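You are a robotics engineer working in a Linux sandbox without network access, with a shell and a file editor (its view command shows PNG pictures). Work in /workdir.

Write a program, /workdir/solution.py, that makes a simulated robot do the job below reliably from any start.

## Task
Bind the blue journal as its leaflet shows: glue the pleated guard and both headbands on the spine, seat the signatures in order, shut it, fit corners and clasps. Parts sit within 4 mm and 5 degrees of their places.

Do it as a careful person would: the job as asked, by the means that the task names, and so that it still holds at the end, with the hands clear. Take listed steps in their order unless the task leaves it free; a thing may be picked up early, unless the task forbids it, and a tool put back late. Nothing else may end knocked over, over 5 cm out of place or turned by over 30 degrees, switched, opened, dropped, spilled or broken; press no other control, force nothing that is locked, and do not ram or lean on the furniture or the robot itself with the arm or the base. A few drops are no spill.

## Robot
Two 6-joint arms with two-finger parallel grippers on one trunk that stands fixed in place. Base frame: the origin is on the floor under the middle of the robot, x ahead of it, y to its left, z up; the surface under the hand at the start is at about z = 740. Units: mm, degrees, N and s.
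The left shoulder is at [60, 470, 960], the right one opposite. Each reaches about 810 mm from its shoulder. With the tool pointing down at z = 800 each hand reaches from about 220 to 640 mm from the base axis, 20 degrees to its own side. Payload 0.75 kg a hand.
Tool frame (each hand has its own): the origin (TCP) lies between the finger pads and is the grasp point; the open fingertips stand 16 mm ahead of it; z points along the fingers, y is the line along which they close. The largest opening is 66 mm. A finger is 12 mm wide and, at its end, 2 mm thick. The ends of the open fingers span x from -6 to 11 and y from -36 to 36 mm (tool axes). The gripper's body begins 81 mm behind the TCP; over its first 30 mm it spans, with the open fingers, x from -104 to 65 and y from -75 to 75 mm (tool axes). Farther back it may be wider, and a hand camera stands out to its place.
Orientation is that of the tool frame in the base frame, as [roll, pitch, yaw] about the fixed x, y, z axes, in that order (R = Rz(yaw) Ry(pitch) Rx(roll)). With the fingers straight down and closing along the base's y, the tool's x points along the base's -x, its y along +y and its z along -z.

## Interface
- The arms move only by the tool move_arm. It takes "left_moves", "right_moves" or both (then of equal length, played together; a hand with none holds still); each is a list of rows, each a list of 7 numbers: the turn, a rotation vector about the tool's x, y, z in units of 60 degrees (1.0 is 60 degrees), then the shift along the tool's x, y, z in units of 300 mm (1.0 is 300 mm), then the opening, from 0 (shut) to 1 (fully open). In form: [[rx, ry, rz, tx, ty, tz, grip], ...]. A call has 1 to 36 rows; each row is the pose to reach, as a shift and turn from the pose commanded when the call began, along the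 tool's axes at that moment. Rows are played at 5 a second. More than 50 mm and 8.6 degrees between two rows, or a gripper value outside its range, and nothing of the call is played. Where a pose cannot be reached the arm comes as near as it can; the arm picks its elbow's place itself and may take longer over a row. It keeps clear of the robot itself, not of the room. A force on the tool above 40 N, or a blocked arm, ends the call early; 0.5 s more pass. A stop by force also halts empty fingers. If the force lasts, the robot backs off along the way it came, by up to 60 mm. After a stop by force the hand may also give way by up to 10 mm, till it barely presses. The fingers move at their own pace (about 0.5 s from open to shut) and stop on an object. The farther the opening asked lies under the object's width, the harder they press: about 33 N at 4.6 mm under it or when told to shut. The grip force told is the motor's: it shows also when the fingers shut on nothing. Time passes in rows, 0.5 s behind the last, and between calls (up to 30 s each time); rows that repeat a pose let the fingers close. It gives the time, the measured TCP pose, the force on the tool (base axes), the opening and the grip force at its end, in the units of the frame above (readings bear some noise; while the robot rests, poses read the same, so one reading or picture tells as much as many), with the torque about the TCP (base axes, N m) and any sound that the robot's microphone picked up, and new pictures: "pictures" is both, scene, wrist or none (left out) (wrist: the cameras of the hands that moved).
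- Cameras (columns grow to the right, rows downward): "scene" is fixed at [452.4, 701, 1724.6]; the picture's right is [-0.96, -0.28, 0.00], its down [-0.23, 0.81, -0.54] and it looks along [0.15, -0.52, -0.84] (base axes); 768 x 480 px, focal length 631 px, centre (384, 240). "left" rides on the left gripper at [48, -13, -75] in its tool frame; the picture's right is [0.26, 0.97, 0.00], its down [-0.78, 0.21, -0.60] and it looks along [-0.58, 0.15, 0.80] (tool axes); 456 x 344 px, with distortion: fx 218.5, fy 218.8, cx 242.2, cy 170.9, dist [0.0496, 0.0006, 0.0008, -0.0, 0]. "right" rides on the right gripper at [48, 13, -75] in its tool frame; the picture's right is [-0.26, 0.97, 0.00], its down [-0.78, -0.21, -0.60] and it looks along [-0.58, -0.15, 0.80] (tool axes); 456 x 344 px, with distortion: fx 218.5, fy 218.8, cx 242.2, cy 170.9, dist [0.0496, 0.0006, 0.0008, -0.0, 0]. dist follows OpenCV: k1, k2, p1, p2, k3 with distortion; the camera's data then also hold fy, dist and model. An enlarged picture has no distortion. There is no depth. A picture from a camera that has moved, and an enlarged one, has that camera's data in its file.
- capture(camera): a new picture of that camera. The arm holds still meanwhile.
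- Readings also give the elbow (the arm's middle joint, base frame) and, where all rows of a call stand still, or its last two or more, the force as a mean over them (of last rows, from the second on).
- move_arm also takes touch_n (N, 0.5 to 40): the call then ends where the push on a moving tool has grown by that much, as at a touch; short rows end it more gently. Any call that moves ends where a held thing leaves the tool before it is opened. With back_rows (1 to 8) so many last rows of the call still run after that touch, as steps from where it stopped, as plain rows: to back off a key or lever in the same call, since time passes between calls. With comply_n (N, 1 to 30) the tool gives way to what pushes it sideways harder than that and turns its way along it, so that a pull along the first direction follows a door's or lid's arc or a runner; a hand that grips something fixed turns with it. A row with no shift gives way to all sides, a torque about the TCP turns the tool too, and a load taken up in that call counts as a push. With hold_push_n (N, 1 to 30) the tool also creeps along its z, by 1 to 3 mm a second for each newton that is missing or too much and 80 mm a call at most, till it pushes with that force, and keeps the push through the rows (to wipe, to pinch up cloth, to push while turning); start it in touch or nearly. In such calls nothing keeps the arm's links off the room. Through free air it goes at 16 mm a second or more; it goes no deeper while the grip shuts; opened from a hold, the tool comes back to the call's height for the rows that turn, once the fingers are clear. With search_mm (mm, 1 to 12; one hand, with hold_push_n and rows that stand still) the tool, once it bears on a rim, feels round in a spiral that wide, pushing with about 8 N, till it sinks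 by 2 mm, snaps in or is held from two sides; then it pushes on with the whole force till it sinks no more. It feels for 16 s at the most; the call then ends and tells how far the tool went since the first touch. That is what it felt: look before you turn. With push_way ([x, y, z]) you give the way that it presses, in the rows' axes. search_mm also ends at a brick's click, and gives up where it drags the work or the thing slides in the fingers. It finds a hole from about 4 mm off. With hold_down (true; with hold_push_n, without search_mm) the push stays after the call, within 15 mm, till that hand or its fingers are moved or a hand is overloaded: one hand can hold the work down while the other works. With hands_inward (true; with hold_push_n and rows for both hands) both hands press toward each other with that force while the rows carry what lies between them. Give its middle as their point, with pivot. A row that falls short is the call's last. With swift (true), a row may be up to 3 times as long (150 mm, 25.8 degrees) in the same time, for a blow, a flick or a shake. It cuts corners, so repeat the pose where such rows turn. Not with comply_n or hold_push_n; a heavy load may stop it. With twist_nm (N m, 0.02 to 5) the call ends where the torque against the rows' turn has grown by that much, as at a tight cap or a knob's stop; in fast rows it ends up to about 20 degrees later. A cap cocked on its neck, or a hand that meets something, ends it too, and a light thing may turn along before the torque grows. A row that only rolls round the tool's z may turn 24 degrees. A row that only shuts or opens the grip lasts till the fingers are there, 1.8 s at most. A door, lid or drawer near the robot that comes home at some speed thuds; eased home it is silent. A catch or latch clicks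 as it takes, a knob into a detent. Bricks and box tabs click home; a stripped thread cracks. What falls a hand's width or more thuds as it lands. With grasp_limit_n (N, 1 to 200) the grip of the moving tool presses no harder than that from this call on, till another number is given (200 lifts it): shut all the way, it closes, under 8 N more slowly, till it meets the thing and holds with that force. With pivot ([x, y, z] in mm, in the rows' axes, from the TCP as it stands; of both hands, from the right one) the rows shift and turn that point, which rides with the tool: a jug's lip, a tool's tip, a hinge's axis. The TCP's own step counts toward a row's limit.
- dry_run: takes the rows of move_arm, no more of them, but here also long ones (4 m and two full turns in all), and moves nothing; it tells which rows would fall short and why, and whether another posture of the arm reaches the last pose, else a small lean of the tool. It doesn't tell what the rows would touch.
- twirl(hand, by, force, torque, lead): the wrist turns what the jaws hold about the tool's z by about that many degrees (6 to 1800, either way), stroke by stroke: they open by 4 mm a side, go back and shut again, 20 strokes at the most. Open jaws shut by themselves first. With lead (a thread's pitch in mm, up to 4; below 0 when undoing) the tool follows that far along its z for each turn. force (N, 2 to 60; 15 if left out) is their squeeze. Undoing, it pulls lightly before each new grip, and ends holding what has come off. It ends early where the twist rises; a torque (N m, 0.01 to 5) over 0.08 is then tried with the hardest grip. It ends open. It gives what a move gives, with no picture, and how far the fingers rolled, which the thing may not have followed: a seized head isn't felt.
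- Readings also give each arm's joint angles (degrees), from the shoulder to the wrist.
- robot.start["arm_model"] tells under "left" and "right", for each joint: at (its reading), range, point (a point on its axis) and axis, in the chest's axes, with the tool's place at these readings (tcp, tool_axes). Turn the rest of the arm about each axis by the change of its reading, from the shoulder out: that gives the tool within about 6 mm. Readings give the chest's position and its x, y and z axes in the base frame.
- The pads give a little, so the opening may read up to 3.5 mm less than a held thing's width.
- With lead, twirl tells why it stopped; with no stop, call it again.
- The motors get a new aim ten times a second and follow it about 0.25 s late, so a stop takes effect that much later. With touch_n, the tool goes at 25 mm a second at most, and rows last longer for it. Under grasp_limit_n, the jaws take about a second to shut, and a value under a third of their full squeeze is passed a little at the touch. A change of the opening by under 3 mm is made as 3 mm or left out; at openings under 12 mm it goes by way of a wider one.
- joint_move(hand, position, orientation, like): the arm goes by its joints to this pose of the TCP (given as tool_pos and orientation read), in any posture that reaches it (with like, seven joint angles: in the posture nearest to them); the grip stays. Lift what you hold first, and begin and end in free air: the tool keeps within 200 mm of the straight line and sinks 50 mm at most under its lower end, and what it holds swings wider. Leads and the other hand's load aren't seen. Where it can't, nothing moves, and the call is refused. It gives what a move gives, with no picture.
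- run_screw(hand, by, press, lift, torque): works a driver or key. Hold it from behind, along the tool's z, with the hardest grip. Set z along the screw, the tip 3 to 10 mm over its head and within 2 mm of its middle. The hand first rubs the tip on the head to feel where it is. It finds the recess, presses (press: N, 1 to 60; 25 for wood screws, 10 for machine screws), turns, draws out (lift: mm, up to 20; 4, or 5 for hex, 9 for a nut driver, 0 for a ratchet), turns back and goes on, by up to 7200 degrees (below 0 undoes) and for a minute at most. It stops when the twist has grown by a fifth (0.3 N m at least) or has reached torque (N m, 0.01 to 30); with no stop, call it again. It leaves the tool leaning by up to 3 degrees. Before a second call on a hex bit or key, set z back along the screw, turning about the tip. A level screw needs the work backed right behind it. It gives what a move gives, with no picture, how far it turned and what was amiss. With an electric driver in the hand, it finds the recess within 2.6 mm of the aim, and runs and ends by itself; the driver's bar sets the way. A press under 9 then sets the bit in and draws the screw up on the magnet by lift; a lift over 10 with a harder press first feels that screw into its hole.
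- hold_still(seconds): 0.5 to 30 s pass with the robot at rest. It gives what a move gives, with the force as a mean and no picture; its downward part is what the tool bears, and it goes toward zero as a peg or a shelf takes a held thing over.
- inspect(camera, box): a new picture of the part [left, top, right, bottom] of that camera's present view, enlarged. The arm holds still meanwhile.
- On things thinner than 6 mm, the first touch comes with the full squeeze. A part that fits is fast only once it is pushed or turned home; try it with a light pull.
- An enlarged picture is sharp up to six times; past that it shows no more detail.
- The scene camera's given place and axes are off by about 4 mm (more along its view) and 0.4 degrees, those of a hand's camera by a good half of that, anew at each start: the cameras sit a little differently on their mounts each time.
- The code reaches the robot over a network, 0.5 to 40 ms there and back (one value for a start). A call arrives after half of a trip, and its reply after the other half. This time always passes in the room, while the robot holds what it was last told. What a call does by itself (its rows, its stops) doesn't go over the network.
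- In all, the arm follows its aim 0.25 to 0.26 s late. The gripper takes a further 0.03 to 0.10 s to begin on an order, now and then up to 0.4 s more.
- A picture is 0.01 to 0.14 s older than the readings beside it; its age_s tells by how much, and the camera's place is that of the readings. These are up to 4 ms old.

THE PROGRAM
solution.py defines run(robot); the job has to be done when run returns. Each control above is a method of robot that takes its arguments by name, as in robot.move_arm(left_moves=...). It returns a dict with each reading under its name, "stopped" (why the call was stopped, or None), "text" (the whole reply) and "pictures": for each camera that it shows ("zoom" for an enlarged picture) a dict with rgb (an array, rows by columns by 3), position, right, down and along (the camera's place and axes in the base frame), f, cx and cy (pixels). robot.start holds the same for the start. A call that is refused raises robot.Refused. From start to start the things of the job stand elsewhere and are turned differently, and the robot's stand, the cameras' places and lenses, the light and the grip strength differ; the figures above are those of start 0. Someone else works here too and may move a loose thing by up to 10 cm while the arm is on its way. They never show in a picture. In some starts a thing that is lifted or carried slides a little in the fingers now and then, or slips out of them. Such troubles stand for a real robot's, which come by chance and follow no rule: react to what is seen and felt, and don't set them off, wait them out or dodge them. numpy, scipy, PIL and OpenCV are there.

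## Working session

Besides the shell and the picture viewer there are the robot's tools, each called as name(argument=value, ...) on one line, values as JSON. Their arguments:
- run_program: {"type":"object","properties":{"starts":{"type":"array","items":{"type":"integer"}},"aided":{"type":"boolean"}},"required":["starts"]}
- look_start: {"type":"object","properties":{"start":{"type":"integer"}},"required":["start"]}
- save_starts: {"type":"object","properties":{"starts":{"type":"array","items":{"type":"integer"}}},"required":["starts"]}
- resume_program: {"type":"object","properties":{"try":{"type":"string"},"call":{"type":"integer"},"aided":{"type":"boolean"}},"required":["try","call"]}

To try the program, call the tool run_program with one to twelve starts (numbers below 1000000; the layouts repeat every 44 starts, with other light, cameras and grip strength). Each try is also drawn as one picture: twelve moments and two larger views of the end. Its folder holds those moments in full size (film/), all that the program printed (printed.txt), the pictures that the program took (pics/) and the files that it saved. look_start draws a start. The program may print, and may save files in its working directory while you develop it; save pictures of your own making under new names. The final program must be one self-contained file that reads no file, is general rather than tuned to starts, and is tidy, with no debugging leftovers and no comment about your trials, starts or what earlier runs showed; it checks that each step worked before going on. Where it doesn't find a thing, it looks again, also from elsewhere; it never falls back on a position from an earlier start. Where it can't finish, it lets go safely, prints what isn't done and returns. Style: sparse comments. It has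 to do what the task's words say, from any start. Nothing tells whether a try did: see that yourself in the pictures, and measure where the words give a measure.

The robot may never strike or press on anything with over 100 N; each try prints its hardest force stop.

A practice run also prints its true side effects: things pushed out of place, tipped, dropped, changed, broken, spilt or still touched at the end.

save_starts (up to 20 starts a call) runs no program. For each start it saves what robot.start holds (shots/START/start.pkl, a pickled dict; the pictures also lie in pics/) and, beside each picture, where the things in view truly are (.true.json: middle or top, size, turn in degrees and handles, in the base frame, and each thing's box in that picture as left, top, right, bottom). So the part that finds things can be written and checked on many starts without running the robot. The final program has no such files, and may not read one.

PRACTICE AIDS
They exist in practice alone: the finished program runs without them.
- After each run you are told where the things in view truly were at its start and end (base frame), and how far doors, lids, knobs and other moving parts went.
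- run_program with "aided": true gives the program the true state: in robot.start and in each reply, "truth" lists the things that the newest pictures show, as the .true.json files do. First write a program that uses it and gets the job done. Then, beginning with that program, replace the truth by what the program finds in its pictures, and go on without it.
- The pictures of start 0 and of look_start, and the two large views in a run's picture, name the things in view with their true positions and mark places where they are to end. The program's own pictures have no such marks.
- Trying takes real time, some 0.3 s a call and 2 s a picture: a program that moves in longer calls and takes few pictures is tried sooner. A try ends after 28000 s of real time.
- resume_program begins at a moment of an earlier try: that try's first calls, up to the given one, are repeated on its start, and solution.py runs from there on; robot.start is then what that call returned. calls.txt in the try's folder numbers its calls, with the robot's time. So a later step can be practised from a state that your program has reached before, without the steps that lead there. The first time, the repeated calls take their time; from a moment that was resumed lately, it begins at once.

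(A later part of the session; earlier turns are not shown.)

```bash
cd /workdir && cat src/c_models.py src/d_kin.py src/e_hand.py
```

```text
# ---------------------------------------------------------------- the parts (mm)

def box(x, y, z):
    return np.array([(a, b, c) for a in span(x) for b in span(y) for c in span(z)], float)


def span(a):
    return (-a, a) if np.isscalar(a) else a


def prism(profile, axis, ends):
    return np.array([np.insert(np.array(p, float), axis, e) for p in profile for e in span(ends)])


def drum(radii, heights, centre=(0, 0)):
    turn = np.arange(20) * np.pi / 10
    return np.array([(centre[0] + r * np.cos(a), centre[1] + r * np.sin(a), z)
                     for r, z in zip(np.broadcast_to(radii, len(heights)), heights) for a in turn])


def cover_shape(label):
    """The hinge is the x axis; the open cover lies along +y with its inner face at z = 0."""
    solids = [(box(85, (0, 112), (-4, 0)), 'navy'), (box(80.3, (3, 107.5), (0, 0.1)), 'cream')]
    solids += [(box((x - 11, x + 11), (90.5, 112.3), (-4.3, 0.3)), 'brown') for x in (-32, 32)]
    if label:
        solids.append((box(33.2, (25.1, 75), (0.1, 0.2)), 'green', 0.5))
    return Shape(solids, 1)


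def signature_shape(colour):
    tab = TAB[colour]
    return Shape([(prism([(-1, 0), (1, 0), (1.85, 3), (1.85, 90), (-1.85, 90), (-1.85, 3)], 0, 73), 'paper'),
                  (box((tab - 10, tab + 10), 2.4, (81, 105)), colour, 2)])


def palm_shape(side):
    """The gripper's body, its two cameras and the wrist."""
    sizes = [((-26, 24), 75, (-105, -81)), ((-36, 24), 30, (-160, -100)), ((-104, -30), 26, (-140, -88)),
             ((24, 65), (-1 * side, -25 * side), (-100, -72)), ((40, 76), (-1 * side, -25 * side), (-141, -100)),
             (26, 30, (-230, -150))]
    return Shape([(box(*size), 'black', 0) for size in sizes])


# The binding board's origin is the top of the spine where the case lies in the middle of its block.
LEVEL, DECK, MAT = 774.0, -26.0, -34.0
RACK, STANDS, HOLDER = (198, 236, 274, 312, 350), (-285, -345), (65, -335)
ORDER = ('red', 'yellow', 'green', 'blue', 'purple')
TAB = {colour: 24 * (k - 2) for k, colour in enumerate(ORDER)}
PITCH = 7.2

TABLE = Shape([(box((-400, 600), 900, (MAT - 30, MAT)), 'mat', 0)])
BOARD = Shape([(box((-162, 122), 390, (-32, DECK)), 'wood', 0.5), (box(95, 100, (DECK, -4)), 'block', 0.5),
               (drum(24, (DECK, 20), HOLDER), 'cork', 0.5)]
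              + [(box((-60, 40), (y + 3 * w, y + 9 * w), (DECK, -4.5)), 'cork', 0.3) for y in RACK for w in (1, -1)]
              + [(box((-140, -50), (y - 2, y + 2), (DECK, 14)), 'steel') for y in STANDS], 1)
SPINE = Shape([(box(85, 23, (-4, 0)), 'navy'), (box(83.4, 21.1, (0, 0.1)), 'lining')], 1)
FRONT, BACK = cover_shape(True), cover_shape(False)
SIGNATURES = {colour: signature_shape(colour) for colour in ORDER}
GUARD = Shape([(box(75.5, 18.7, (0, 2)), 'grey')] + [(box((73.7 * w, 75.5 * w), 18.7, (0, 15)), 'grey', 3) for w in (1, -1)]
              + [(prism([(y - 0.7, 0), (y + 0.7, 0), (y + 0.7, 15.2), (y, 19.2), (y - 0.7, 15.2)], 0, 75.5), 'grey')
                 for y in PITCH * (np.arange(6) - 2.5)])
BAND = Shape([(box(4, 18, (0, 12)), 'cloth'),
              (prism([(4 * np.cos(a), 12 + 4 * np.sin(a)) for a in np.radians(np.arange(0, 181, 30))], 1, 18), 'stripe')])
CLASP = Shape([(box(7.9, 28.9, (0, 1.4)), 'brass'), (drum((4.5, 4.5, 2.7), (1.4, 2.4, 4.4)), 'brass', 0)]
              + [(prism(np.array(leg) * [w, 1], 0, 7.9), 'brass') for w in (1, -1)
                 for leg in ([(28.9, 0), (27.5, 0), (27.5, -14.9), (28.9, -14.9)],
                             [(28.9, -14.9), (27.5, -14.9), (29.1, -19.3), (29.9, -19.3)])])
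CORNER = Shape([(box((-24, 1.6), 3.42, (0, 1.2)), 'brass'), (box((0, 1.6), 3.42, (-24, 0)), 'brass')]
               + [(np.array([(x, w * (y - t), z) for t in (0, 1) for x, y, z in
                             ((0, 3.42, 0), (-24, 3.42, 0), (-22, 3.6, -4), (-2, 4.5, -24), (-0.5, 4.5, -24))]), 'brass')
                  for w in (1, -1)])
BOTTLE = Shape([(drum((10, 17, 17), (31, 37, 105)), 'white'), (drum(9.5, (17, 31)), 'green'), (drum((1.3, 3.7), (0, 17)), 'green')])

TRUNK = Shape([(box((-200, 140), 600, (600, 872)), 'black', 0)], 50)
LIMB = Shape([(box(48, 48, (-40, 335)), 'black', 0)])
BLADE = np.array([(8.7, -0.1, 16), (-1, -0.1, 16), (8.7, 2.15, 16), (-1, 2.15, 16), (18, 4.5, -30), (18, 22.3, -30),
                  (-26.6, 7.05, -55), (-26.6, 22, -55)])
HEEL = np.array([(x, y, z) for x, z in ((16, -30), (27.5, -46), (27.5, -53), (20, -59), (20, -81), (-24, -81), (-24, -52))
                 for y in (1.6 - z / 10, 26)])
FINGERS = [Shape([(BLADE * [1, way, 1], 'black'), (HEEL * [1, way, 1], 'black', 0)]) for way in (1, -1)]


# ---------------------------------------------------------------- arm kinematics

UPPER, CRANK, FORE, REACH = 305.8, 11.22, 300.0, 199.7
SIDE = {'left': 1, 'right': -1}


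def shoulder(side):
    return np.array([60.0, 470.0 * side, 960.0])


def limbs(side, q):
    """The poses of the upper arm and the forearm."""
    waist = rot(-side * q[0] * Z)
    upper = pose(shoulder(side), waist @ rot((q[1] + CRANK) * Y))
    return upper, pose(apply(upper, UPPER * Z), waist @ rot((q[1] + q[2]) * Y))


def forward(side, q):
    """The tool's pose, and its nudge per degree of each of the six joints."""
    (s, waist), (elbow, fore) = ((T[:3, 3], T[:3, :3]) for T in limbs(side, q))
    wrist = elbow + fore[:, 2] * FORE
    rolled = fore @ rot(-side * q[3] * Z)
    R = rolled @ rot(q[4] * Y) @ rot(-side * q[5] * Z)
    p = wrist + R[:, 2] * REACH
    axes = np.array([-side * Z, waist[:, 1], waist[:, 1], -side * fore[:, 2], rolled[:, 1], -side * R[:, 2]])
    arms = np.radians(p - np.array([s, s, elbow, wrist, wrist, wrist]))
    return pose(p, R), np.c_[np.cross(axes, arms), axes].T


def stretch(side, T):
    return np.linalg.norm(T[:3, 3] - T[:3, 2] * REACH - shoulder(side))


def inverse(side, T):
    d = T[:3, 3] - T[:3, 2] * REACH - shoulder(side)
    r = min(np.linalg.norm(d), UPPER + FORE - 0.01)
    around, fall = np.degrees([np.arctan2(d[1], d[0]), np.arccos(d[2] / np.linalg.norm(d))])
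    a, b = np.degrees(np.arccos([(UPPER ** 2 + r * r - FORE ** 2) / (2 * UPPER * r),
                                 (FORE ** 2 + r * r - UPPER ** 2) / (2 * FORE * r)]))
    M = (rot(around * Z) @ rot((fall + b) * Y)).T @ T[:3, :3]
    roll, bend, spin = np.degrees([np.arctan2(M[1, 2], M[0, 2]), np.arccos(np.clip(M[2, 2], -1, 1)),
                                   np.arctan2(M[2, 1], -M[2, 0])])
    return np.array([-side * around, fall - a - CRANK, a + b + CRANK, -side * roll, bend, -side * spin])


# ---------------------------------------------------------------- one arm with its camera

HUB = np.array([450.0, 0.0, 800.0])
DRIFT = spread(0.8, 0.2)
SAG = np.array([0, -1.25, -0.45, 0, 0, 0])
FRICTION = np.array([0.18, 0.9, 0.25, 0.08, 0.08, 0.2])
SLACK = np.array([0.03, 0.1, 0.05, 0.05, 0.05, 0.05])
PINCH = np.array([3.85, 0, 11.0])
PLAY = np.array([0.3, 0.3, 0.3, 0.4, 0.4, 0.5])
LOWEST, HIGHEST = np.array([-170, -90, 5, -165, 16, -170]), np.array([170, 68, 170, 165, 122, 170])


class Trouble(Exception):
    pass


def picture_pose(picture):
    axes = np.array([picture['right'], picture['down'], picture['along']]).T
    return pose(picture['position'], Rotation.from_matrix(axes).as_matrix())


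def between(A, B, t):
    return nudge(A, t * gap_between(B, A))


class Hand:
    """Keeps the tool's true pose from the motor readings and a running calibration."""

    def __init__(self, robot, name):
        self.robot, self.name, self.side = robot, name, SIDE[name]
        self.tool = Frame()
        self.camera = Frame(parent=self.tool)
        self.fingers = [Body('finger', shape, parent=self.tool) for shape in FINGERS]
        self.palm = Body('palm', palm_shape(self.side), parent=self.tool)
        self.limbs = [Body('arm', LIMB), Body('arm', LIMB)]
        # Joint offsets, error of the base, and what neither explains.
        self.state = np.zeros(18)
        self.cov = np.zeros((18, 18))
        self.cov[:6, :6] = np.diag(np.square([2.0, 1.0, 1.0, 4.0, 2.0, 3.0]))
        self.cov[6:12, 6:12], self.cov[12:, 12:] = spread(7, 0.5), DRIFT
        self.leads = np.array([SAG - FRICTION, SAG + FRICTION])
        self.way, self.run, self.practised = np.zeros((3, 6), int)
        self.q = self.mate = self.held = self.hold = self.held_gap = None
        self.grip, self.adrift = 1.0, True
        self.update(robot.start)
        self.camera.local = inv(self.told) @ picture_pose(robot.start['pictures'][name])
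        self.goal, self.order = self.q, self.q + SAG
        self.aim = forward(self.side, self.order)[0]

    def read(self, reply):
        self.update(reply)
        self.mate.update(reply)

    def update(self, reply):
        get = lambda key: np.array(reply[f'{self.name}_{key}'], float)
        self.reply, self.gap = reply, float(get('finger_gap'))
        self.told = pose(get('tool_pos'), Rotation.from_euler('xyz', get('orientation'), degrees=True).as_matrix())
        q = np.delete(get('joint angles'), 2)
        T, J = forward(self.side, q)
        q = q + np.linalg.solve(J.T @ J + np.eye(6), J.T @ gap_between(self.told, T))
        if self.q is not None:
            moved = np.abs(q - self.q).max()
            keep = np.exp(-moved / 25 - 0.03 * (moved > 0.08))
            self.state[12:] *= keep
            self.cov[12:] *= keep
            self.cov[:, 12:] *= keep
            self.cov[12:, 12:] += (1 - keep ** 2) * DRIFT
        self.q = q
        self.tool.T = self.true_pose(q)
        for finger, way in zip(self.fingers, (1, -1)):
            finger.local = pose(way * self.gap / 2 * Y)
        self.limbs[0].T, self.limbs[1].T = limbs(self.side, q)

    def base(self):
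        return nudge(pose(HUB), self.state[6:12]) @ pose(-HUB)

    def true_pose(self, q):
        return nudge(self.base() @ forward(self.side, q + self.state[:6])[0], self.state[12:])

    def joints_for(self, T):
        return inverse(self.side, inv(self.base()) @ nudge(T, -self.state[12:])) - self.state[:6]

    def ease(self, T):
        """How far a pose is from the ends of the arm's reach, in mm or degrees; below 0 it can't be reached."""
        q = self.joints_for(T)
        return min(598 - stretch(self.side, inv(self.base()) @ T), 2 * (q - LOWEST).min(), 2 * (HIGHEST - q).min())

    def sensitivity(self):
        return np.hstack([forward(self.side, self.q + self.state[:6])[1], carry(self.tool.p - HUB), np.eye(6)])

    def prior(self):
        H = self.sensitivity()
        return self.true_pose(self.q), H @ self.cov @ H.T

    def learn(self, T, cov):
        """Takes over a pose of the tool that was fitted from self.prior()."""
        H, before = self.sensitivity(), self.prior()[1]
        gain = self.cov @ H.T @ np.linalg.inv(before)
        for _ in range(3):
            self.state += gain @ gap_between(T, self.true_pose(self.q))
        self.cov = self.cov - gain @ (before - cov) @ gain.T
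        self.tool.T = self.true_pose(self.q)

    def solids(self, T, gap):
        """The gripper at that pose and opening, for clearance()."""
        return [(shape, T @ pose(way * gap / 2 * Y)) for shape, way in zip(FINGERS, (1, -1))] + [(self.palm.shape, T)]

    def send(self, order):
        """A joint move; it ends more exactly than rows do and makes the commanded pose a known one."""
        aim = forward(self.side, order)[0]
        angles = Rotation.from_matrix(aim[:3, :3]).as_euler('xyz', degrees=True)
        try:
            self.read(self.robot.joint_move(hand=self.name, position=aim[:3, 3].tolist(), orientation=angles.tolist(),
                                            like=np.insert(order, 2, 0).tolist()))
        except self.robot.Refused:
            return play({self: [order]})
        self.order, self.aim, self.adrift = order, aim, False
        return self.check()

    @property
    def dropped(self):
        return self.held is not None and self.gap < self.held_gap - 2

    def check(self, may_touch=False):
        """Whether the last call ran to its end; raises Trouble where it ended badly."""
        stopped = self.reply['stopped']
        cut = bool(stopped) or 'out of reach' in self.reply['text']
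        if cut:
            self.goal, self.order, self.adrift = self.q, self.q + self.lead, True
            self.aim = forward(self.side, self.order)[0]
        if self.dropped:
            raise Trouble(f'the {self.held.name} slipped from the fingers')
        if stopped and not may_touch:
            raise Trouble(f'the {self.name} arm was stopped: {stopped}')
        return not cut

    def orders(self, path):
        """Commands for a path of joint angles; each joint is led by what sag and friction hold back in its direction."""
        last, orders = self.goal, []
        for q in path:
            going = np.abs(q - last) > SLACK
            way = np.where(going, q > last, self.way)
            self.run = np.where(way == self.way, self.run, 0) + np.abs(q - last) * going
            before, self.way, last = self.lead, way, np.where(going, q, last)
            if not orders:
                orders.append(self.goal + 0.15 * before + 0.85 * self.lead)
            orders.append(q + self.lead)
        self.goal = path[-1]
        return orders

    @property
    def lead(self):
        return self.leads[self.way, np.arange(6)]

    def adapt(self, gain):
        """Corrects the leads by the miss of a move that ended in free air."""
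        weight = np.array([1, 1, 1, 2.5, 2.5, 2.5])
        J = forward(self.side, self.q)[1] * weight[:, None] * (self.run > 0.2)
        change = np.linalg.solve(J.T @ J + 2 * np.eye(6), J.T @ (weight * gap_between(self.meant, self.tool.T)))
        change *= gain / max(np.abs(change).max(), 1)
        self.leads += 0.35 * change
        self.leads[self.way, np.arange(6)] += 0.65 * change

    def arc(self, A, B, speed=30):
        """Joint angles from A to B, by the joints."""
        a, b = self.joints_for(A), self.joints_for(B)
        n = int(max(np.linalg.norm(B[:3, 3] - A[:3, 3]) / speed, np.abs(b - a).max() / 6)) + 2
        t = np.linspace(0, 1, n + 1)[1:]
        return list(a + np.outer(0.5 * t + 0.5 * t * t * (3 - 2 * t), b - a))

    def straight(self, A, B, speed):
        """Joint angles from A to B, on a straight line."""
        d = gap_between(B, A)
        n = int(max(np.linalg.norm(d[:3]) / speed, np.linalg.norm(d[3:]) / 5)) + 1
        return [self.joints_for(between(A, B, (k + 1) / n)) for k in range(n)]

    @property
    def meant(self):
        """Where the last motion was meant to end."""
        return self.true_pose(self.goal)

    def follow(self, path, **options):
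        return play({self: self.orders(path)}, **options)

    def line(self, T, speed=12, **options):
        return self.follow(self.straight(self.meant, T, speed), **options)

    def shift(self, d, speed=12, **options):
        return self.line(pose(d) @ self.meant, speed, **options)

    def step(self, T):
        """A short, exact move; joints that turn back take up their friction first."""
        lead = self.lead
        ready, order = self.orders([self.joints_for(T)])
        if np.abs(self.lead - lead)[:3].max() > 0.6:
            self.send(ready)
        return self.send(order)

    def settle(self, T, run=-12 * Z, tolerance=0.6, tries=4):
        """Comes to T along the vector run; where it misses, it goes back and allows for the miss."""
        for _ in range(tries):
            goal = self.joints_for(T)
            way = goal - self.joints_for(pose(-run) @ T)
            start = goal - np.where(way > 0, 1, -1) * np.maximum(np.abs(way), PLAY)
            self.follow(list(np.linspace(self.goal, start, int(np.abs(start - self.goal).max() / 0.8) + 3)[1:]))
            self.adapt(0.2)
            self.step(T)
            self.adapt(0.9 if np.abs(goal - self.practised).max() > 3 else 0.55)
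            self.practised = goal
            miss = gap_between(T, self.tool.T)
            if np.linalg.norm(np.r_[miss[:3] - 0.6 * unit(run) * (miss[:3] @ unit(run)), 0.4 * miss[3:]]) < tolerance:
                break
        return miss

    def relax(self):
        """Takes the command back to where the arm stands, so that it no longer presses."""
        self.goal, self.run = self.q, np.zeros(6)
        return play({self: [self.q + self.leads.mean(0)] * 2})

    def jaws(self, gap, **options):
        self.grip = float(np.clip(gap / 66, 0, 1))
        return play({self: [self.order] * (6 if options else 3)}, **options)

    def find_mount(self):
        """Finds how the camera sits on the hand from the outline of the fingers."""
        prior = self.camera.T, spread(2.5, 0.25)
        views = [self.picture()] + [self.picture(apply(f.T, box(14, 14, (0, 16)))) for f in self.fingers]
        search(views[:1], self.fingers, self.fingers, self.camera, prior[1])
        return refine(views, self.fingers, self.fingers, {self.camera: prior}).share()

    def picture(self, points=None, margin=8):
        """An enlarged view that holds the points, or the whole view."""
        given = self.robot.start['pictures'][self.name]
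        return zoomed(self.robot, self.name, given, self.camera, points, margin)


def play(orders, **options):
    """Sends joint commands {hand: list}, all of one length, as rows; False if the robot ended the call early."""
    hands = list(orders)
    poses, last = [], np.array([h.order for h in hands])
    for step in np.stack(list(orders.values()), 1):
        d = np.array([gap_between(forward(h.side, a)[0], forward(h.side, b)[0]) for h, a, b in zip(hands, step, last)])
        n = int(max(np.linalg.norm(d[:, :3], axis=1).max() / 42, np.linalg.norm(d[:, 3:], axis=1).max() / 7.5,
                    np.abs(step - last).max() / 9)) + 1
        poses += [[forward(h.side, q)[0] for h, q in zip(hands, last + (step - last) * (k + 1) / n)] for k in range(n)]
        last = step
    for part in np.array_split(np.array(poses), (len(poses) + 21) // 22):
        rows = {h.name + '_moves': [[*(rotvec(D[:3, :3]) / 60).tolist(), *(D[:3, 3] / 300).tolist(), h.grip]
                                    for D in inv(h.aim) @ part[:, k]] for k, h in enumerate(hands)}
        hands[0].read(hands[0].robot.move_arm(**rows, **options))
        for k, h in enumerate(hands):
            h.aim, h.order = part[-1, k], last[k]
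        if not all([h.check('touch_n' in options) for h in hands]):
            return False
    return True


def zoomed(robot, name, given, camera, points, margin):
    size = np.array(given['rgb'].shape[1::-1], float)
    middle, half = size / 2, size / 2
    if points is not None:
        v = apply(inv(camera.T), points)
        uv = np.array([given['cx'], given['cy']]) + given['f'] * v[:, :2] / np.maximum(v[:, 2:], 20)
        low, high = np.clip(uv.min(0) - margin, 0, size), np.clip(uv.max(0) + margin, 0, size)
        half = size / 2 * np.clip(((high - low) / size).max(), 1 / 6, 1)
        middle = np.clip((low + high) / 2, half, size - half)
    box_ = [int(round(a)) for a in (*(middle - half), *(middle + half))]
    return View(robot.inspect(camera=name, box=box_)['pictures']['zoom'], camera)
```

```bash
cd /workdir && cat src/f_bench.py src/g_find.py
```

```text
# ---------------------------------------------------------------- the bench: what is where, and how to get there

FLAT = spread((1, 1, 0.02), (0.01, 0.01, 0.7))
APART = 72


def lean(angle, yaw=0):
    """The tool's axes when its fingers lean away from the robot."""
    return rot(yaw * Z) @ rot(-angle * Y) @ DOWN


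def placed(bodies):
    return [(b.shape, b.T) for b in bodies]


def in_sight(eye, target, solids, but):
    """Whether nothing lies between the eye and the target, but within that distance of it."""
    far = np.linalg.norm(target - eye)
    return all(shape.cast(apply(inv(T), eye), ((target - eye) / far @ T[:3, :3])[None])[0][0] > far - but for shape, T in solids)


class Bench:
    def __init__(self, robot):
        self.robot = robot
        self.left, self.right = self.hands = Hand(robot, 'left'), Hand(robot, 'right')
        self.left.mate, self.right.mate = self.right, self.left
        self.scene = Frame(picture_pose(robot.start['pictures']['scene']))
        self.scene_cov = spread(4, 0.4)
        self.table = Body('table', TABLE, pose([500, 0, LEVEL]))
        self.board = Body('binding board', BOARD, pose([500, 90, LEVEL]))
        self.spine = Body('case', SPINE, parent=self.board)
        self.spine.cov = self.spine.play = 0.2 * FLAT
        self.covers = [Body('front board', FRONT, parent=self.spine), Body('back board', BACK, parent=self.spine)]
        for cover, yaw in zip(self.covers, (0, 180)):
            cover.local = pose(R=rot(yaw * Z)) @ pose(23 * Y)
            cover.cov = cover.play = spread(0.01, (1, 0.01, 0.01))
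        self.parts, self.obstacles = [], [Body('trunk', TRUNK)]

    def add(self, name, shape, local, cov, play=0.1 * FLAT):
        part = Body(name, shape, self.board.T @ local, self.board)
        part.cov, part.play = cov, play
        self.parts.append(part)
        return part

    def things(self, but=()):
        """All that stands on the table."""
        return [b for b in [self.table, self.board, self.spine] + self.covers + self.parts
                if b not in but and not any(b.rides(h.tool) for h in self.hands)]

    def arms(self):
        return [b for h in self.hands for b in h.fingers + h.limbs + [h.palm, h.held] if b]

    def everything(self):
        return self.things() + self.arms()

    # -- seeing

    def scene_view(self, points=None):
        return zoomed(self.robot, 'scene', self.robot.start['pictures']['scene'], self.scene, points, 4)

    def find_board(self, radius, yaws):
        """Finds the binding board in the scene camera's view."""
        view, marks, before = self.scene_view(), self.marks(), (self.board.T, self.scene.T)
        self.board.T = scan(view, marks, self.things(), self.board, radius, 7, yaws)[0][1]
        search([view], marks, self.everything(), self.board, 4 * FLAT)
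        views = [view] + [self.scene_view(apply(self.board.T, box(140, (0, y), 10))) for y in (390, -390)]
        priors = {self.board: (self.board.T, 16 * FLAT), self.scene: (self.scene.T, self.scene_cov)}
        fit = refine(views, marks, self.everything(), priors)
        self.note('board', None, share=fit.share(), p=self.board.p, yaw=heading(self.board.T))
        if fit.share() < 0.5:
            self.board.T, self.scene.T = before
            return False
        self.scene_cov = spread(0.5, 0.03)
        self.doubt_hands()
        return True

    def doubt_hands(self):
        """The hands are calibrated by the binding board, so they take over what is unsure about its place."""
        for hand in self.hands:
            hand.cov[6:12, 6:12] += spread((1.5, 1.5, 0), (0, 0, 0.2))

    def marks(self):
        """The things whose places are known well enough to find a camera by them."""
        return [b for b in self.things([self.table]) if b.cov is None or np.trace(b.cov[:3, :3]) < 3]

    def locate(self, hand):
        """Finds the hand from its whole view, and gives that."""
        view, world, marks = hand.picture(), self.everything(), self.marks()
        T, cov = hand.prior()
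        best = 0, T
        for k in range(3):
            hand.tool.T = T
            if k or np.trace(cov[:3, :3]) > 9:
                search([view], marks, world, hand.tool, cov * (1 + k), tries=3000)
                search([view], marks, world, hand.tool, spread(2, 0.7))
            fit = refine([view], marks, world, {hand.tool: (T, cov)})
            if fit.share() > best[0]:
                best = fit.share(), hand.tool.T
            if fit.share() > 0.62:
                break
        hand.tool.T = best[1] if best[0] > 0.45 else T
        self.note('locate', view, hand, share=best[0], n=fit.length()[1], d=gap_between(best[1], T))
        if best[0] <= 0.45 and fit.length()[1] > 500:
            raise Trouble('the binding board is not where it was')
        return view

    def look(self, hands, things=(), spots=None):
        """Fits the hands and the things to new pictures of the spots (lists of points; else the things themselves)."""
        views, priors = [], {}
        for hand in hands:
            priors[hand.tool] = hand.prior()
            views += [self.locate(hand)] + [hand.picture(p) for p in spots or [b.corners for b in things]]
        world = self.everything()
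        seen = self.marks() + [b for b in things if b not in self.marks()]
        priors.update({thing: (thing.T, turned(thing.cov + thing.play, thing.parent.R)) for thing in things})
        was = {frame: frame.local for frame in priors}

        def fitted(priors):
            for frame in priors:
                frame.local = was[frame]
            for thing in things:
                if np.trace(priors[thing][1]) > 12:
                    search(views, [b for b in world if b.rides(thing)], world, thing, priors[thing][1], 2500)
            return refine(views, seen, world, priors, widths=(5, 3, 1.8)), {frame: frame.local for frame in priors}, priors

        fit, poses, priors = fitted(priors)
        for thing in things:
            if fit.share(thing) < 0.62:
                strayed = fitted({**priors, thing: (priors[thing][0], priors[thing][1] + 200 * turned(thing.play, thing.parent.R))})
                if strayed[0].share(thing) > fit.share(thing) + 0.1:
                    self.note('STRAYED', None, what=thing.name, was=fit.share(thing), now=strayed[0].share(thing))
                    fit, poses, priors = strayed
        for frame, local in poses.items():
            frame.local = local
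        for hand in hands:
            hand.learn(hand.tool.T, fit.cov[hand.tool])
        for thing in things:
            thing.cov = turned(fit.cov[thing], thing.parent.R.T)
        for v in views:
            self.note('look', v, fit=fit, things=things, priors=priors, was=was, last=v is views[-1])
        return fit

    def note(self, *a, **k):
        pass

    # -- moving

    def room(self, hand, T, gap=None, but=(), most=25.0):
        """How far the gripper at T, and what it holds, is from the things on the table."""
        mine = hand.solids(T, hand.gap if gap is None else gap)
        if hand.held and hand.held not in but:
            mine.append((hand.held.shape, T @ hand.held.local))
        return clearance(mine, placed(self.things(but) + self.obstacles), most)

    def apart(self, hand, T):
        """How far the gripper at T is from the other one."""
        return clearance(hand.solids(T, hand.gap), placed(hand.mate.fingers + [hand.mate.palm]), APART)

    def bottom(self, hand, T):
        solids = hand.solids(T, 66) + ([(hand.held.shape, T @ hand.held.local)] if hand.held else [])
        return min(apply(P, shape.corners)[:, 2].min() for shape, P in solids)

    def top(self):
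        return max(b.corners[:, 2].max() for b in self.things())

    def raised(self, hand, T, height):
        """T lifted till nothing of the hand is under that height; it leans and draws in as far as the reach asks for."""
        inward = unit((shoulder(hand.side) - T[:3, 3]) * [1, 1, 0])
        axis = T[:3, 1] * np.sign(np.cross(T[:3, 2], T[:3, 1]) @ inward)
        for k in range(30):
            P = nudge(T, np.r_[10 * max(k - 6, 0) * inward, 6 * min(k, 6) * axis])
            P = above(P, max(height - self.bottom(hand, P), 0))
            if hand.ease(P) > 4:
                return P
        return T

    def free(self, hand, start, path, need):
        dense = [hand.true_pose(q) for a, b in zip([hand.joints_for(start)] + path, path) for q in ((a + b) / 2, b)]
        least = min(self.apart(hand, start), APART) - 6
        return all(self.room(hand, T, most=need + 1) > need and self.apart(hand, T) > least for T in dense)

    def route(self, hand, start, T):
        """Joint angles from start to T through free air: directly where there is room, else over the top."""
        first, last = (min(0.7 * self.room(hand, P) - 1, 16) for P in (start, T))
        path = hand.arc(start, T)
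        if self.free(hand, start, path, max(min(first, last), min(np.linalg.norm(T[:3, 3] - start[:3, 3]) / 6 - 15, 12))):
            return path
        for height in self.top() + np.array([-75, -45, -10, 25, 85]):
            A, B = self.raised(hand, start, height), self.raised(hand, T, height)
            up, over, down = hand.straight(start, A, 22), hand.arc(A, B), hand.straight(B, T, 18)
            if self.free(hand, A, over, 16) and self.free(hand, start, up, first) and self.free(hand, B, down, last):
                return up + over + over[-1:] + down
        return None

    def travel(self, hand, T, may_ask=True):
        """Moves to T; the other hand makes way where it has to."""
        if hand.adrift:
            hand.step(hand.tool.T)
        path = self.route(hand, hand.meant, T) if self.apart(hand, T) >= APART else None
        if path is None and may_ask:
            self.travel(hand.mate, self.parking(hand.mate), False)
            path = self.route(hand, hand.meant, T)
        if path is None:
            raise Trouble(f'the {hand.name} arm has no free way')
        if not hand.follow(path + path[-1:]):
            raise Trouble(f'the {hand.name} arm fell short on its way')
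        hand.adapt(0.35)

    def parking(self, hand):
        """A pose out of the other hand's way and, as far as can be, out of the scene camera's."""
        spots = apply(self.board.T, list(product((-180, -20, 140), range(-400, 401, 100), [0])))
        options = []
        for turn in (-30, -55, 0, 25):
            R = rot(turn * hand.side * Z)
            T = pose(shoulder(hand.side) + R @ [270, 0, 60], R @ lean(0))
            arm = hand.solids(T, 66) + [(LIMB, P) for P in limbs(hand.side, inverse(hand.side, T))]
            options.append((sum(not in_sight(self.scene.p, p, arm, 0) for p in spots), T))
        return min(options, key=lambda option: option[0])[1]

    def park(self):
        for hand in sorted(self.hands, key=lambda hand: -hand.tool.p[2]):
            self.travel(hand, self.parking(hand))

    def viewpoint(self, hand, target, distance, dip, yaw, busy=(), around=((0, 0, 0),)):
        """A pose from which the hand's camera sees the target from about that distance and direction, clear of the busy solids."""
        camera, options = hand.camera.local, []
        for more, up, side, steeper, turn in product(range(0, 250, 25), (0.4, 0.25, 0.55), (0, -0.4, 0.4),
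                                                     (0, -10, 10, 20, -20, 35), (0, -15, 15, -35, 35)):
            cost = more / 50 + abs(up - 0.4) * 3 + abs(side) + abs(steeper) / 12 + abs(turn) / 18
            options.append((cost, distance + more, (side, -up, 1), dip + steeper, yaw + turn))
        for _, far, spot, down, way in sorted(options):
            sight = camera[:3, :3] @ unit(np.array(spot))
            level = DOWN @ sight
            R = lean(np.degrees(np.arctan2(-level[2], level[0])) - down)
            R = rot((way - np.degrees(np.arctan2((R @ sight)[1], (R @ sight)[0]))) * Z) @ R
            T = pose(target - R @ (camera[:3, 3] + sight * far), R)
            if (hand.ease(T) > 8 and all(in_sight(apply(T, camera[:3, 3]), target + d, placed(self.things()), 15) for d in around)
                    and self.room(hand, T) > 20 and clearance(hand.solids(T, hand.gap), busy, APART + 6) > APART + 5):
                return T
        return None


# ---------------------------------------------------------------- finding the loose parts

UPRIGHT, ON_SIDE = np.eye(3), rot(90 * Y)
LOOSE = {GUARD: ('pleated guard', 1), BAND: ('headband', 2), CLASP: ('clasp', 2)}
FACES = {GUARD: [(UPRIGHT, 180)], BAND: [(UPRIGHT, 180), (ON_SIDE, 360)], CLASP: [(UPRIGHT, 180), (ON_SIDE, 360)]}
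TILTS = np.array([rot((a, b, 0)) for a, b in product(range(-30, 31, 3), repeat=2) if np.hypot(a, b) <= 30])
# Where the right hand looks for loose parts: the spot on the binding board, distance, dip and direction.
OUTLOOKS = [((10, -280), 380, 65, 0), ((-130, -260), 340, 78, 0), ((-130, -20), 340, 70, 30), ((140, -280), 280, 60, 45),
            ((-90, -370), 260, 88, 0), ((60, -380), 260, 60, -35), ((190, -130), 300, 60, 30), ((0, -60), 330, 60, 45),
            ((-110, -330), 260, 60, 60), ((-110, 150), 380, 55, 60)]
BARE = [STUFF.index(name) for name in ('wood', 'mat', 'block', 'cream', 'lining')]


def on_deck(p, margin=0):
    return (np.abs(p[..., 0] + 20) < 142 - margin) & (np.abs(p[..., 1]) < 390 - margin)


class Finder(Bench):
    def ground(self, p):
        """The height of what lies under points (board frame)."""
        case = apply(inv(self.board.T), np.vstack([c.corners for c in self.covers]))
        on_case = ((p[..., :2] > case.min(0)[:2]) & (p[..., :2] < case.max(0)[:2])).all(-1)
        return np.where(on_case, 0, np.where(on_deck(p), DECK, MAT))

    def resting(self, shape, spot, R):
        """How a part lies with its middle over the spot: flat, or tipped over an edge (board frame)."""
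        under = (shape.probes - shape.middle) @ R.T
        under = under[under[:, 2] < under[:, 2].min() + 3]
        under, spot = under[::len(under) // 150 + 1], spot * [1, 1, 0]
        tilts = TILTS if np.ptp(self.ground(under + spot)) else UPRIGHT[None]
        p = under @ tilts.transpose(0, 2, 1) + spot
        height = (self.ground(p) - p[..., 2]).max(1)
        R = tilts[height.argmin()] @ R
        return pose(spot + height.min() * Z - R @ shape.middle, R)

    def hints(self, view, shape):
        """Spots (board frame) where the view has the colours of that kind of part and nothing known stands."""
        x, y = np.meshgrid(np.arange(-230, 290, 3.0), np.arange(-470, 440, 3.0))
        chart = np.dstack([x, y, np.full_like(x, DECK + 8)])
        if 'bare' not in view.maps:
            uv, depth = view.project(apply(self.board.T, chart))
            near = np.linalg.norm(apply(self.board.T, chart) - view.camera.p, axis=-1) < 520
            seen, stuff = view.inside(uv, 1) & (depth > 20) & near, np.full(x.shape, -1)
            stuff[seen] = view.cast(self.everything(), uv[seen])[2]
            colour = np.log(view.sample(uv) + 14)
            wood = stuff == STUFF.index('wood')
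            view.maps['colour'] = colour - np.median(colour[wood], 0) if wood.any() else 0 * colour
            for key, kinds in (('bare', BARE), ('mat', [STUFF.index('mat')])):
                view.maps[key] = cv2.erode(np.uint8(np.isin(stuff, kinds)), np.ones((3, 3), np.uint8))
        red, green, blue = view.maps['colour'].transpose(2, 0, 1)
        pink = red + blue - 2 * green
        white = np.minimum(blue - red - 0.15, red + 0.3) * view.maps['mat']
        cue, least, usual = {BAND: (np.maximum(np.minimum(pink - 0.14, red + 0.8), white), 4, 35),
                             CLASP: (np.minimum(-pink - 0.2, red + 0.25), 20, 130),
                             GUARD: (np.minimum(pink - 0.03, -red - 0.45), 120, 650)}[shape]
        _, _, stats, middles = cv2.connectedComponentsWithStats(np.uint8(cue > 0) * view.maps['bare'])
        blobs = [(abs(np.log(area / usual)), k) for k, area in enumerate(stats[:, 4]) if k and least <= area < 4 * usual]
        return [chart[0, 0] + 3 * np.r_[middles[k], 0] for _, k in sorted(blobs)[:5]]

    def guesses(self, view, part, spot):
        """Ways for the part to lie near the spot that would look about as the view does."""
        world, shape, eye = self.things(), part.shape, apply(inv(self.board.T), view.camera.p)
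        step = 1.2 + shape.radius / 40
        for face, turn in FACES[shape]:
            found, half = [], np.ptp(shape.corners @ face[2]) / 2
            for R in (rot(yaw * Z) @ face for yaw in range(0, turn, 6 if shape is GUARD else 12)):
                part.local = self.resting(shape, spot, R)
                score, part.T = scan(view, [part], world, part, 8 * step + shape.radius / 4, step, [0])[0]
                found.append((score, apply(part.local, shape.middle) - eye, R))
            for _, ray, R in sorted(found, key=lambda option: -option[0])[:3]:
                for height in half + np.r_[MAT:DECK + 1:2, 0]:
                    local = self.resting(shape, eye + ray * (height - eye[2]) / ray[2], R)
                    if abs(apply(local, shape.middle)[2] - height) < 1.3:
                        yield from (local @ pose(k * PITCH * Y) for k in ((0, 1, -1) if shape is GUARD else (0,)))

    def near_edge(self, part):
        return np.ptp(self.ground(apply(part.local, part.shape.probes) + box(3, 3, 0)[:, None])) > 0

    def identify(self, views, part, spot):
        """Lays the part where it fits the views best near the spot; gives how well that is."""
        world, best = self.things(), (0, part.T, None)
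        for part.local in [local for view in views for local in self.guesses(view, part, spot)]:
            reach = carry(part.p - part.middle)
            cov = spread((2.5, 2.5, 1.5), 7) if self.near_edge(part) else spread((2, 2, 0.05), (0.05, 0.05, 6))
            prior = part.T, reach @ cov @ reach.T
            search(views, [part], world, part, prior[1], 700)
            fit = refine(views, [part], world, {part: prior})
            whole = sum(e.weight.sum() * e.spacing for e in outline(views, [part], [], margin=-1e4))
            score = fit.share() * min(fit.length()[1] / (0.6 * whole + 1), 1)
            if score > best[0]:
                best = score, part.T, fit.cov[part] + 0.2 / len(views) ** 2 * prior[1]
        score, part.T, cov = best
        if score:
            part.cov = turned(cov, self.board.R.T)
        return score

    def of(self, shape):
        return [part for part in self.parts if part.shape is shape]

    def missing(self, shapes=LOOSE):
        return [shape for shape in shapes if len(self.of(shape)) < LOOSE[shape][1]]

    def settled(self, part):
        """Whether the part lies flat on the binding board, so that it rides along."""
        p = apply(inv(self.board.T), part.corners)
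        return p[:, 2].min() > DECK - 1.5 and on_deck(p, -8).all() and on_deck(p.mean(0), 6)

    def doubt(self, part):
        """A loose part will be sought anew; another one will be looked for round where it was."""
        if part.shape in LOOSE and part.parent is self.board:
            self.parts.remove(part)
        else:
            part.cov = part.cov + 100 * part.play

    def close_up(self, hand, shape, spot):
        view = hand.picture(apply(self.board.T, spot + box(shape.radius + 14, shape.radius + 14, 8)))
        view.camera, view.blinds = Frame(view.camera.T), [Body(b.name, b.shape, b.T) for b in self.arms()]
        return view

    def spot_parts(self, hand):
        """Adds the missing parts that the hand sees; a doubtful one gets a second look from the side."""
        whole, leads = self.look([hand]).views[0], []
        for shape in self.missing():
            sure = len(self.of(shape))
            for spot in self.hints(whole, shape):
                if sure < LOOSE[shape][1]:
                    part, view = Body(LOOSE[shape][0], shape, parent=self.board), self.close_up(hand, shape, spot)
                    score = self.identify([view], part, spot)
                    self.note('lead', view, hand, part=part, score=score, spot=spot)
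                    leads.append((score, part, view))
                    sure += score > 0.6
        for score, part, view in sorted(leads, key=lambda lead: -lead[0]):
            spot = apply(part.local, part.shape.middle)
            known = any(np.linalg.norm(other.middle - part.middle) < 12 for other in self.parts)
            if known or score < 0.36 or not self.missing([part.shape]):
                continue
            least = 0.6
            if score < least or self.near_edge(part):
                around = np.vstack([np.zeros(3), 12 * np.array([X, -X, Y, -Y])])
                seen_from = np.degrees(np.arctan2(*(part.middle - view.camera.p)[1::-1]))
                sides = sorted((70, -45, 15), key=lambda yaw: -min(abs(yaw - seen_from), 70))
                poses = (self.viewpoint(hand, part.middle + 6 * Z, 200 + part.shape.radius, 52, yaw, around=around) for yaw in sides)
                T = next((T for T in poses if T is not None), None)
                if T is not None:
                    self.travel(hand, T)
                    self.look([hand])
                    second = self.close_up(hand, part.shape, spot)
                    score, least = self.identify([view, second], part, spot), 0.43
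                    self.note('second', second, hand, part=part, score=score, spot=spot)
            if score > least:
                part.play = 0.1 * FLAT + self.near_edge(part) * spread(0.15, 0.4)
                self.parts.append(part)

    def survey(self, shapes=LOOSE):
        """Looks from one place after the other till all parts of these kinds are known."""
        hand = self.right
        for spot, distance, dip, yaw in OUTLOOKS:
            T = self.viewpoint(hand, apply(self.board.T, [*spot, DECK + 10]), distance, dip, yaw) if self.missing(shapes) else None
            if T is not None:
                hand.jaws(66)
                self.travel(hand, T)
                self.spot_parts(hand)

    def need(self, shapes):
        self.survey(shapes)
        if self.missing(shapes):
            raise Trouble(f'a {LOOSE[self.missing(shapes)[0]][0]} is not to be found')

    def read_rack(self, signatures):
        """Sorts the signatures into the rack's slots by the colours of their tabs."""
        hand = self.left
        T = self.viewpoint(hand, apply(self.board.T, [-10, RACK[2] - 30, 75]), 260, 62, -15)
        if T is None:
            raise Trouble('the rack cannot be seen')
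        self.travel(hand, T)
        self.look([hand])
        view = hand.picture(np.vstack([s.corners[s.corners[:, 2] > LEVEL + 50] for s in signatures]))
        patch = np.array(list(product((-5, 0, 5), range(-8, 9, 2), (96, 100, 104)))) + [-10, 0, DECK]
        cost = np.zeros((len(ORDER), len(RACK)))
        for (i, colour), (j, y) in product(enumerate(ORDER), enumerate(RACK)):
            seen = tone(view.sample(view.project(apply(self.board.T, patch + [TAB[colour], y, 0]))[0][None])[0])
            cost[i, j] = np.percentile(np.linalg.norm((seen - tone(COLOUR[colour]))[:, 1:], axis=1), 15)
        for signature, j in zip(signatures, linear_sum_assignment(cost)[1]):
            signature.local = pose([-10, RACK[j], DECK])
        self.note('rack', view, hand, slots=linear_sum_assignment(cost)[1], cost=cost.min(1), next=np.sort(cost, 1)[:, 1])
```

```bash
cd /workdir && cat src/h_grasp.py
```

```text
# ---------------------------------------------------------------- taking and setting down

Hold = namedtuple('Hold', 'point axis width cost')
Grip = namedtuple('Grip', 'pose width opening')
Plan = namedtuple('Plan', 'cost grip goal awkwardness')
HOLDS = {
    GUARD: [Hold((x, 0, 9), Y, 37.4, abs(x) / 15) for x in (0, -20, 20, -40, 40)],
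    BAND: [Hold((x, 0, z), Y, 36, abs(x) / 2 + (z - 10) / 3) for x in (0, -2, 2, -4, 4) for z in (10, 13, 15)],
    CLASP: [Hold((0, 0, -6), Y, 57.8, 0)],
    CORNER: [Hold((-8, 0, -5), Y, 7.2, 0)],
    BOTTLE: [Hold((0, 0, 70), rot(a * Z) @ Y, 34, 0) for a in range(0, 180, 15)],
    **{SIGNATURES[colour]: [Hold((tab + x, 0, 100), Y, 4.8, abs(x) / 4) for x in (0, -3, 3)] for colour, tab in TAB.items()}}
# For moving a part out of an awkward place.
SPARE_HOLDS = {
    GUARD: HOLDS[GUARD] + [Hold((x, 0, 13), Y, 37.4, 1 + abs(x) / 15) for x in (0, -30, 30, -55, 55)],
    BAND: [Hold((x, 0, z), Y, 36, abs(x) / 4) for x, z in ((0, 10), (0, 13), (-4.5, 10), (4.5, 10))]
    + [Hold((0, y, 11), X, 8, abs(y) / 8) for y in (0, -9, 9)] + [Hold((x, 0, 8), Z, 16, 1) for x in (-4.5, 4.5)],
    CLASP: HOLDS[CLASP] + [Hold((0, y, -1), X, 15.8, 1 + abs(y) / 15) for y in (0, -15, 15)]}


def pinching(point, R):
    return pose(np.asarray(point, float) - R @ PINCH, R)


def slant(T):
    return np.degrees(np.arccos(np.clip(-T[2, 2], -1, 1)))


class Handler(Finder):
    def plan(self, hand, part, goals, holds=None, lift=25, yielding=()):
        """The best Plan to take the part and bring it to one of the goals (given by its index); its cost is inf if there is none."""
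        options = []
        for hold in holds or HOLDS[part.shape]:
            across = unit(np.cross(hold.axis, Z if abs(hold.axis[2]) < 0.5 else X))
            for z in (rot(turn * hold.axis) @ across for turn in range(0, 360, 5)):
                for y in (hold.axis, -hold.axis) if (part.R @ z)[2] < -0.45 else ():
                    G = pinching(hold.point, np.c_[np.cross(y, z), y, z])
                    first = min(hand.ease(over(part.T @ G, up)) for up in (0, lift))
                    for k, goal in enumerate(goals) if first > 2 else ():
                        ease = min(first, *(hand.ease(above(goal @ G, up)) for up in (0, lift))) if slant(goal @ G) < 63 else 0
                        if ease > 2:
                            pick = (slant(part.T @ G) / 25) ** 2
                            cost = pick + (slant(goal @ G) / 25) ** 2 + 80 / ease + hold.cost
                            options.append((cost, pick + 80 / first, G, hold.width, k))
        best = Plan(np.inf, None, None, np.inf)
        for cost, pick, G, width, k in sorted(options, key=lambda option: option[0])[:700]:
            if cost < best.cost:
                cost += self.squeeze(hand, goals[k] @ G, (width - 1, width + 4), [part, *yielding], 0, 2 * (best.cost - cost)) / 2
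            for spare in (10, 6, 4, 2.5) if cost < best.cost else ():
                opening, tight = min(width + 2 * spare, 66), 2 / spare - 0.2
                tight += self.squeeze(hand, part.T @ G, [opening], [], 0.7, best.cost - cost - tight)
                if cost + tight < best.cost:
                    best = Plan(cost + tight, Grip(G, width, opening), k, pick + tight)
        self.note('plan', None, what=part.name, n=len(options), **(dict(cost=best.cost, awk=best.awkwardness, slants=[slant(T @ best.grip.pose) for T in (part.T, goals[best.goal])], at=apply(best.grip.pose, PINCH), open=best.grip.opening) if best.grip else {}))
        return best

    def squeeze(self, hand, T, gaps, but, least, most):
        """The cost of how tight it is for the gripper at T and over it; inf under the least room or over the most cost."""
        cost = 0
        for up, gap in product((0, 10, 25, 50), gaps):
            room = self.room(hand, over(T, up), gap, but, 4) if cost < most else 0
            if room <= least:
                return np.inf
            cost = max(cost, 3 / room - 0.75)
        return cost

    def entry(self, hand, T, gap):
        """How far over T the gripper is free to move about."""
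        return next((up for up in range(4, 120, 2) if all(
            self.room(hand, pose(d) @ over(T, up), gap, most=2) > 1.5 for d in 3 * np.array([X, -X, Y, -Y]))), 120)

    def hover(self, hand, T, height):
        return next((over(T, up) for up in range(int(height), 0, -5) if hand.ease(over(T, up)) > 3), T)

    def see(self, hands, part, also=(), spots=None):
        """Looks, and makes sure that the part is there."""
        fit = self.look(hands, [part, *also], spots)
        if fit.share(part) < 0.3 and fit.length(part)[1] > 60:
            raise Trouble(f'the {part.name} is not where it was')
        return fit

    def check_on(self, hand, part):
        try:
            self.see([hand], part)
        except Trouble:
            self.doubt(part)
            raise

    def take(self, hand, part, grip, force=200, lift=35):
        try:
            self.reach_for(hand, part, grip)
            hand.jaws(0, grasp_limit_n=force)
            self.note('take', None, hand, part=part, end=gap_between(part.T @ grip.pose, hand.tool.T), gap=hand.gap)
            if abs(hand.gap + 0.8 - grip.width) > 2.2:
                raise Trouble(f'the fingers missed the {part.name}')
        except Trouble:
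            self.doubt(part)
            raise
        self.clasped(hand, part, grip)
        hand.line(self.hover(hand, hand.meant, lift), 7)

    def reach_for(self, hand, part, grip):
        at = lambda up: over(part.T @ grip.pose, up)
        hand.jaws(grip.opening)
        up = max(self.entry(hand, at(0), grip.opening), 8)
        self.travel(hand, self.hover(hand, at(0), up + 40))
        self.see([hand], part)
        self.travel(hand, self.hover(hand, at(0), up + 12))
        run = (at(0) - at(12))[:3, 3]
        hand.settle(at(up), run, tries=1)
        self.see([hand], part)
        if hand.ease(at(0)) < 0 or self.room(hand, at(0), most=1) < -0.7:
            raise Trouble(f'the {part.name} has to be taken in another way')
        hand.settle(at(up), run, 0.9)
        hand.step(at(0))

    def clasped(self, hand, part, grip):
        """The shut fingers have centred the part and squared it to their faces."""
        part.origin = part.local if part.parent is self.board else part.origin
        part.attach(hand.tool)
        hand.held, hand.hold, hand.held_gap = part, grip, hand.gap
        off = gap_between(part.local @ grip.pose @ pose(PINCH), pose(PINCH)) * [1, 0, 1, 0, 1, 0]
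        part.local = nudge(pose(PINCH), off) @ inv(grip.pose @ pose(PINCH))
        reach = carry(part.local[:3, 3] - PINCH)
        part.cov = reach @ spread((0.8, 0.25, 0.8), (0.3, 2, 0.4)) @ reach.T
        part.play = reach @ spread((0.3, 0.05, 0.3), (0.05, 0.6, 0.05)) @ reach.T

    def watch(self, hand, target, T):
        """Sets the other hand where it sees the target while this one works at T; gives the hands that see it."""
        helper = hand.mate
        busy = [solid for up in (0, 60) for solid in hand.solids(above(T, up), 66)]
        view = self.viewpoint(helper, target, 230, 25, -70 * helper.side, busy)
        if view is None:
            return [hand]
        elsewhere = (np.abs(gap_between(view, helper.meant)) > [30, 30, 30, 7, 7, 7]).any()
        if elsewhere or clearance(helper.solids(helper.meant, 66), busy, APART) < APART:
            if helper.gap < 60:
                helper.jaws(66)
            self.travel(helper, view)
        return [hand, helper]

    def bring(self, hand, goal, up, also=(), run=-12 * Z):
        """Brings what the hand holds to that height over its goal, a function that gives the pose it is to have."""
        part = hand.held
        target = lambda: goal() @ inv(part.local)
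        spots = lambda: [np.vstack([part.corners, apply(goal(), part.shape.corners)])]
        eyes = self.watch(hand, apply(above(goal(), up), part.shape.middle), target())
        self.travel(hand, self.hover(hand, pose(-2 * run * [1, 1, 0]) @ target(), up + 30))
        self.see(eyes, part, [self.spine, *also], spots())
        self.travel(hand, pose(-run) @ above(target(), up))
        hand.settle(above(target(), up), run, tries=1)
        self.see(eyes, part, [self.spine, *also], spots())
        miss = hand.settle(above(target(), up), run)
        self.note('bring', None, hand, part=part, miss=miss)
        return eyes

    def lower(self, hand, T):
        """Goes down to T till what the hand holds touches; gives how far above T that was."""
        for _ in range(2):
            hand.line(above(T, -3), 3, touch_n=4)
            if hand.tool.p[2] - T[2, 3] < 2:
                break
        self.note('lower', None, hand, part=hand.held, miss=gap_between(hand.tool.T, T))
        return hand.tool.p[2] - T[2, 3]

    def release(self, hand, parent, up=40):
        part, hand.held = hand.held, None
        part.attach(parent)
        part.cov, part.play = spread(1, 1), spread(0.2, 0.3)
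        gaps = [hand.hold.width + more for more in (12, 8, 6)]
        hand.jaws(next((gap for gap in gaps if self.room(hand, hand.tool.T, gap, [part], 1) > 0.5), gaps[-1]))
        hand.line(self.hover(hand, hand.meant, up), 8)

    def set_down(self, hand, local, up=10):
        """Puts what the hand holds at that pose on the binding board."""
        part = hand.held
        target = lambda: self.board.T @ local @ inv(part.local)
        self.travel(hand, self.hover(hand, target(), up + 25))
        self.see([hand], part)
        hand.settle(above(target(), up), tolerance=0.9)
        hand.line(above(target(), 4), 6)
        self.lower(hand, target())
        self.release(hand, self.board, up + 35)
        part.local, part.cov, part.play = local, 3 * FLAT, 0.1 * FLAT
        self.check_on(hand, part)

    def free_places(self, hand, part, face):
        """For each turn of the part, the roomiest place on the binding board that is in good reach."""
        others = apply(inv(self.board.T), np.vstack([apply(b.T, b.shape.probes) for b in self.things([part, self.table])]))
        tree = cKDTree(others[others[:, 2] > DECK + 1, :2])
        spots = np.array(list(product(range(-130, 101, 10), range(-370, 170, 10), [0])))
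        far = np.linalg.norm((apply(self.board.T, spots) - shoulder(hand.side))[:, :2], axis=1)
        for R in (rot(yaw * Z) @ face for yaw in range(0, 360, 30)):
            foot = spots[:, None] + (part.shape.probes[::len(part.shape.probes) // 40] - part.shape.middle) @ R.T
            room = np.minimum(tree.query(foot[..., :2])[0].min(1), 70) * on_deck(foot, 6).all(1)
            best = np.argmax(room - np.maximum(far - 500, 0) / 4 - 1000 * (room < 10))
            if room[best] >= 10:
                yield self.resting(part.shape, spots[best], R)

    def rearrange(self, part, limit=np.inf):
        """Moves a loose part to a free place on the binding board, upright if it can; False if it can't be taken."""
        faces = [UPRIGHT] + [rot(way * 90 * Y) for way in (1, -1) if abs(part.R[2, 2]) < 0.5]
        for hand, face in product((self.right, self.left), faces):
            places = list(self.free_places(hand, part, face))
            plan = self.plan(hand, part, [self.board.T @ place for place in places], SPARE_HOLDS[part.shape])
            if plan.cost < limit:
                self.take(hand, part, plan.grip)
                self.set_down(hand, places[plan.goal])
                return True
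        return False

    def drag(self, goal):
        """Slides the binding board to that pose, one hand on a corner stand and one on the rack."""
        grips = {self.right: Grip(pinching((-95, STANDS[1], 5), lean(0)), 4, 20),
                 self.left: Grip(pinching((-42, RACK[-1], -8), rot(-2 * X) @ lean(0)), 18, 24)}
        for hand, grip in grips.items():
            hand.jaws(grip.opening)
            self.travel(hand, above(self.board.T @ grip.pose, 100))
            self.look([hand])
            T = self.board.T @ grip.pose
            hand.settle(above(T, 90), tolerance=1.5, tries=2)
            hand.line(above(T, 22), 10)
            self.look([hand], spots=[T[:3, 3] + box(25, 25, 25)])
            hand.settle(above(T, 12), -8 * Z, 1.0, 3)
            hand.step(T)
            hand.jaws(0, grasp_limit_n=200)
            if abs(hand.gap - grip.width) > 2.5:
                raise Trouble('there is no hold on the binding board')
        self.unsettle()
        marks = apply(inv(self.board.T), [hand.tool.p for hand in grips])
        for _ in range(3):
            now, meant = self.board.T, [hand.meant for hand in grips]
            far = np.linalg.norm(apply(goal, marks) - apply(now, marks), axis=1).max()
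            if far < 2.5:
                break
            steps = [between(now, goal, t) @ inv(now) for t in np.linspace(0, 1, int(far / 6) + 2)[1:]]
            try:
                play({hand: hand.orders([hand.joints_for(D @ T) for D in steps]) for hand, T in zip(grips, meant)})
            finally:
                ends = np.array([hand.tool.p for hand in grips])
                a, b = np.diff(ends, axis=0)[0], np.diff(marks, axis=0)[0]
                R = rot(np.degrees(np.arctan2(a[1], a[0]) - np.arctan2(b[1], b[0])) * Z)
                self.board.T = pose([*(ends.mean(0) - R @ marks.mean(0))[:2], LEVEL], R)
        self.note('drag', None, miss=gap_between(self.board.T, goal), p=self.board.p)
        for hand in grips:
            hand.relax()
        for hand, grip in grips.items():
            hand.jaws(grip.opening)
            hand.shift(100 * Z, 10)
        self.doubt_hands()

    def unsettle(self):
        """The binding board moves: what doesn't lie wholly on it will have to be found anew."""
        for part in self.things():
            if part.shape in LOOSE and part.parent is self.board and not self.settled(part):
                self.doubt(part)
```

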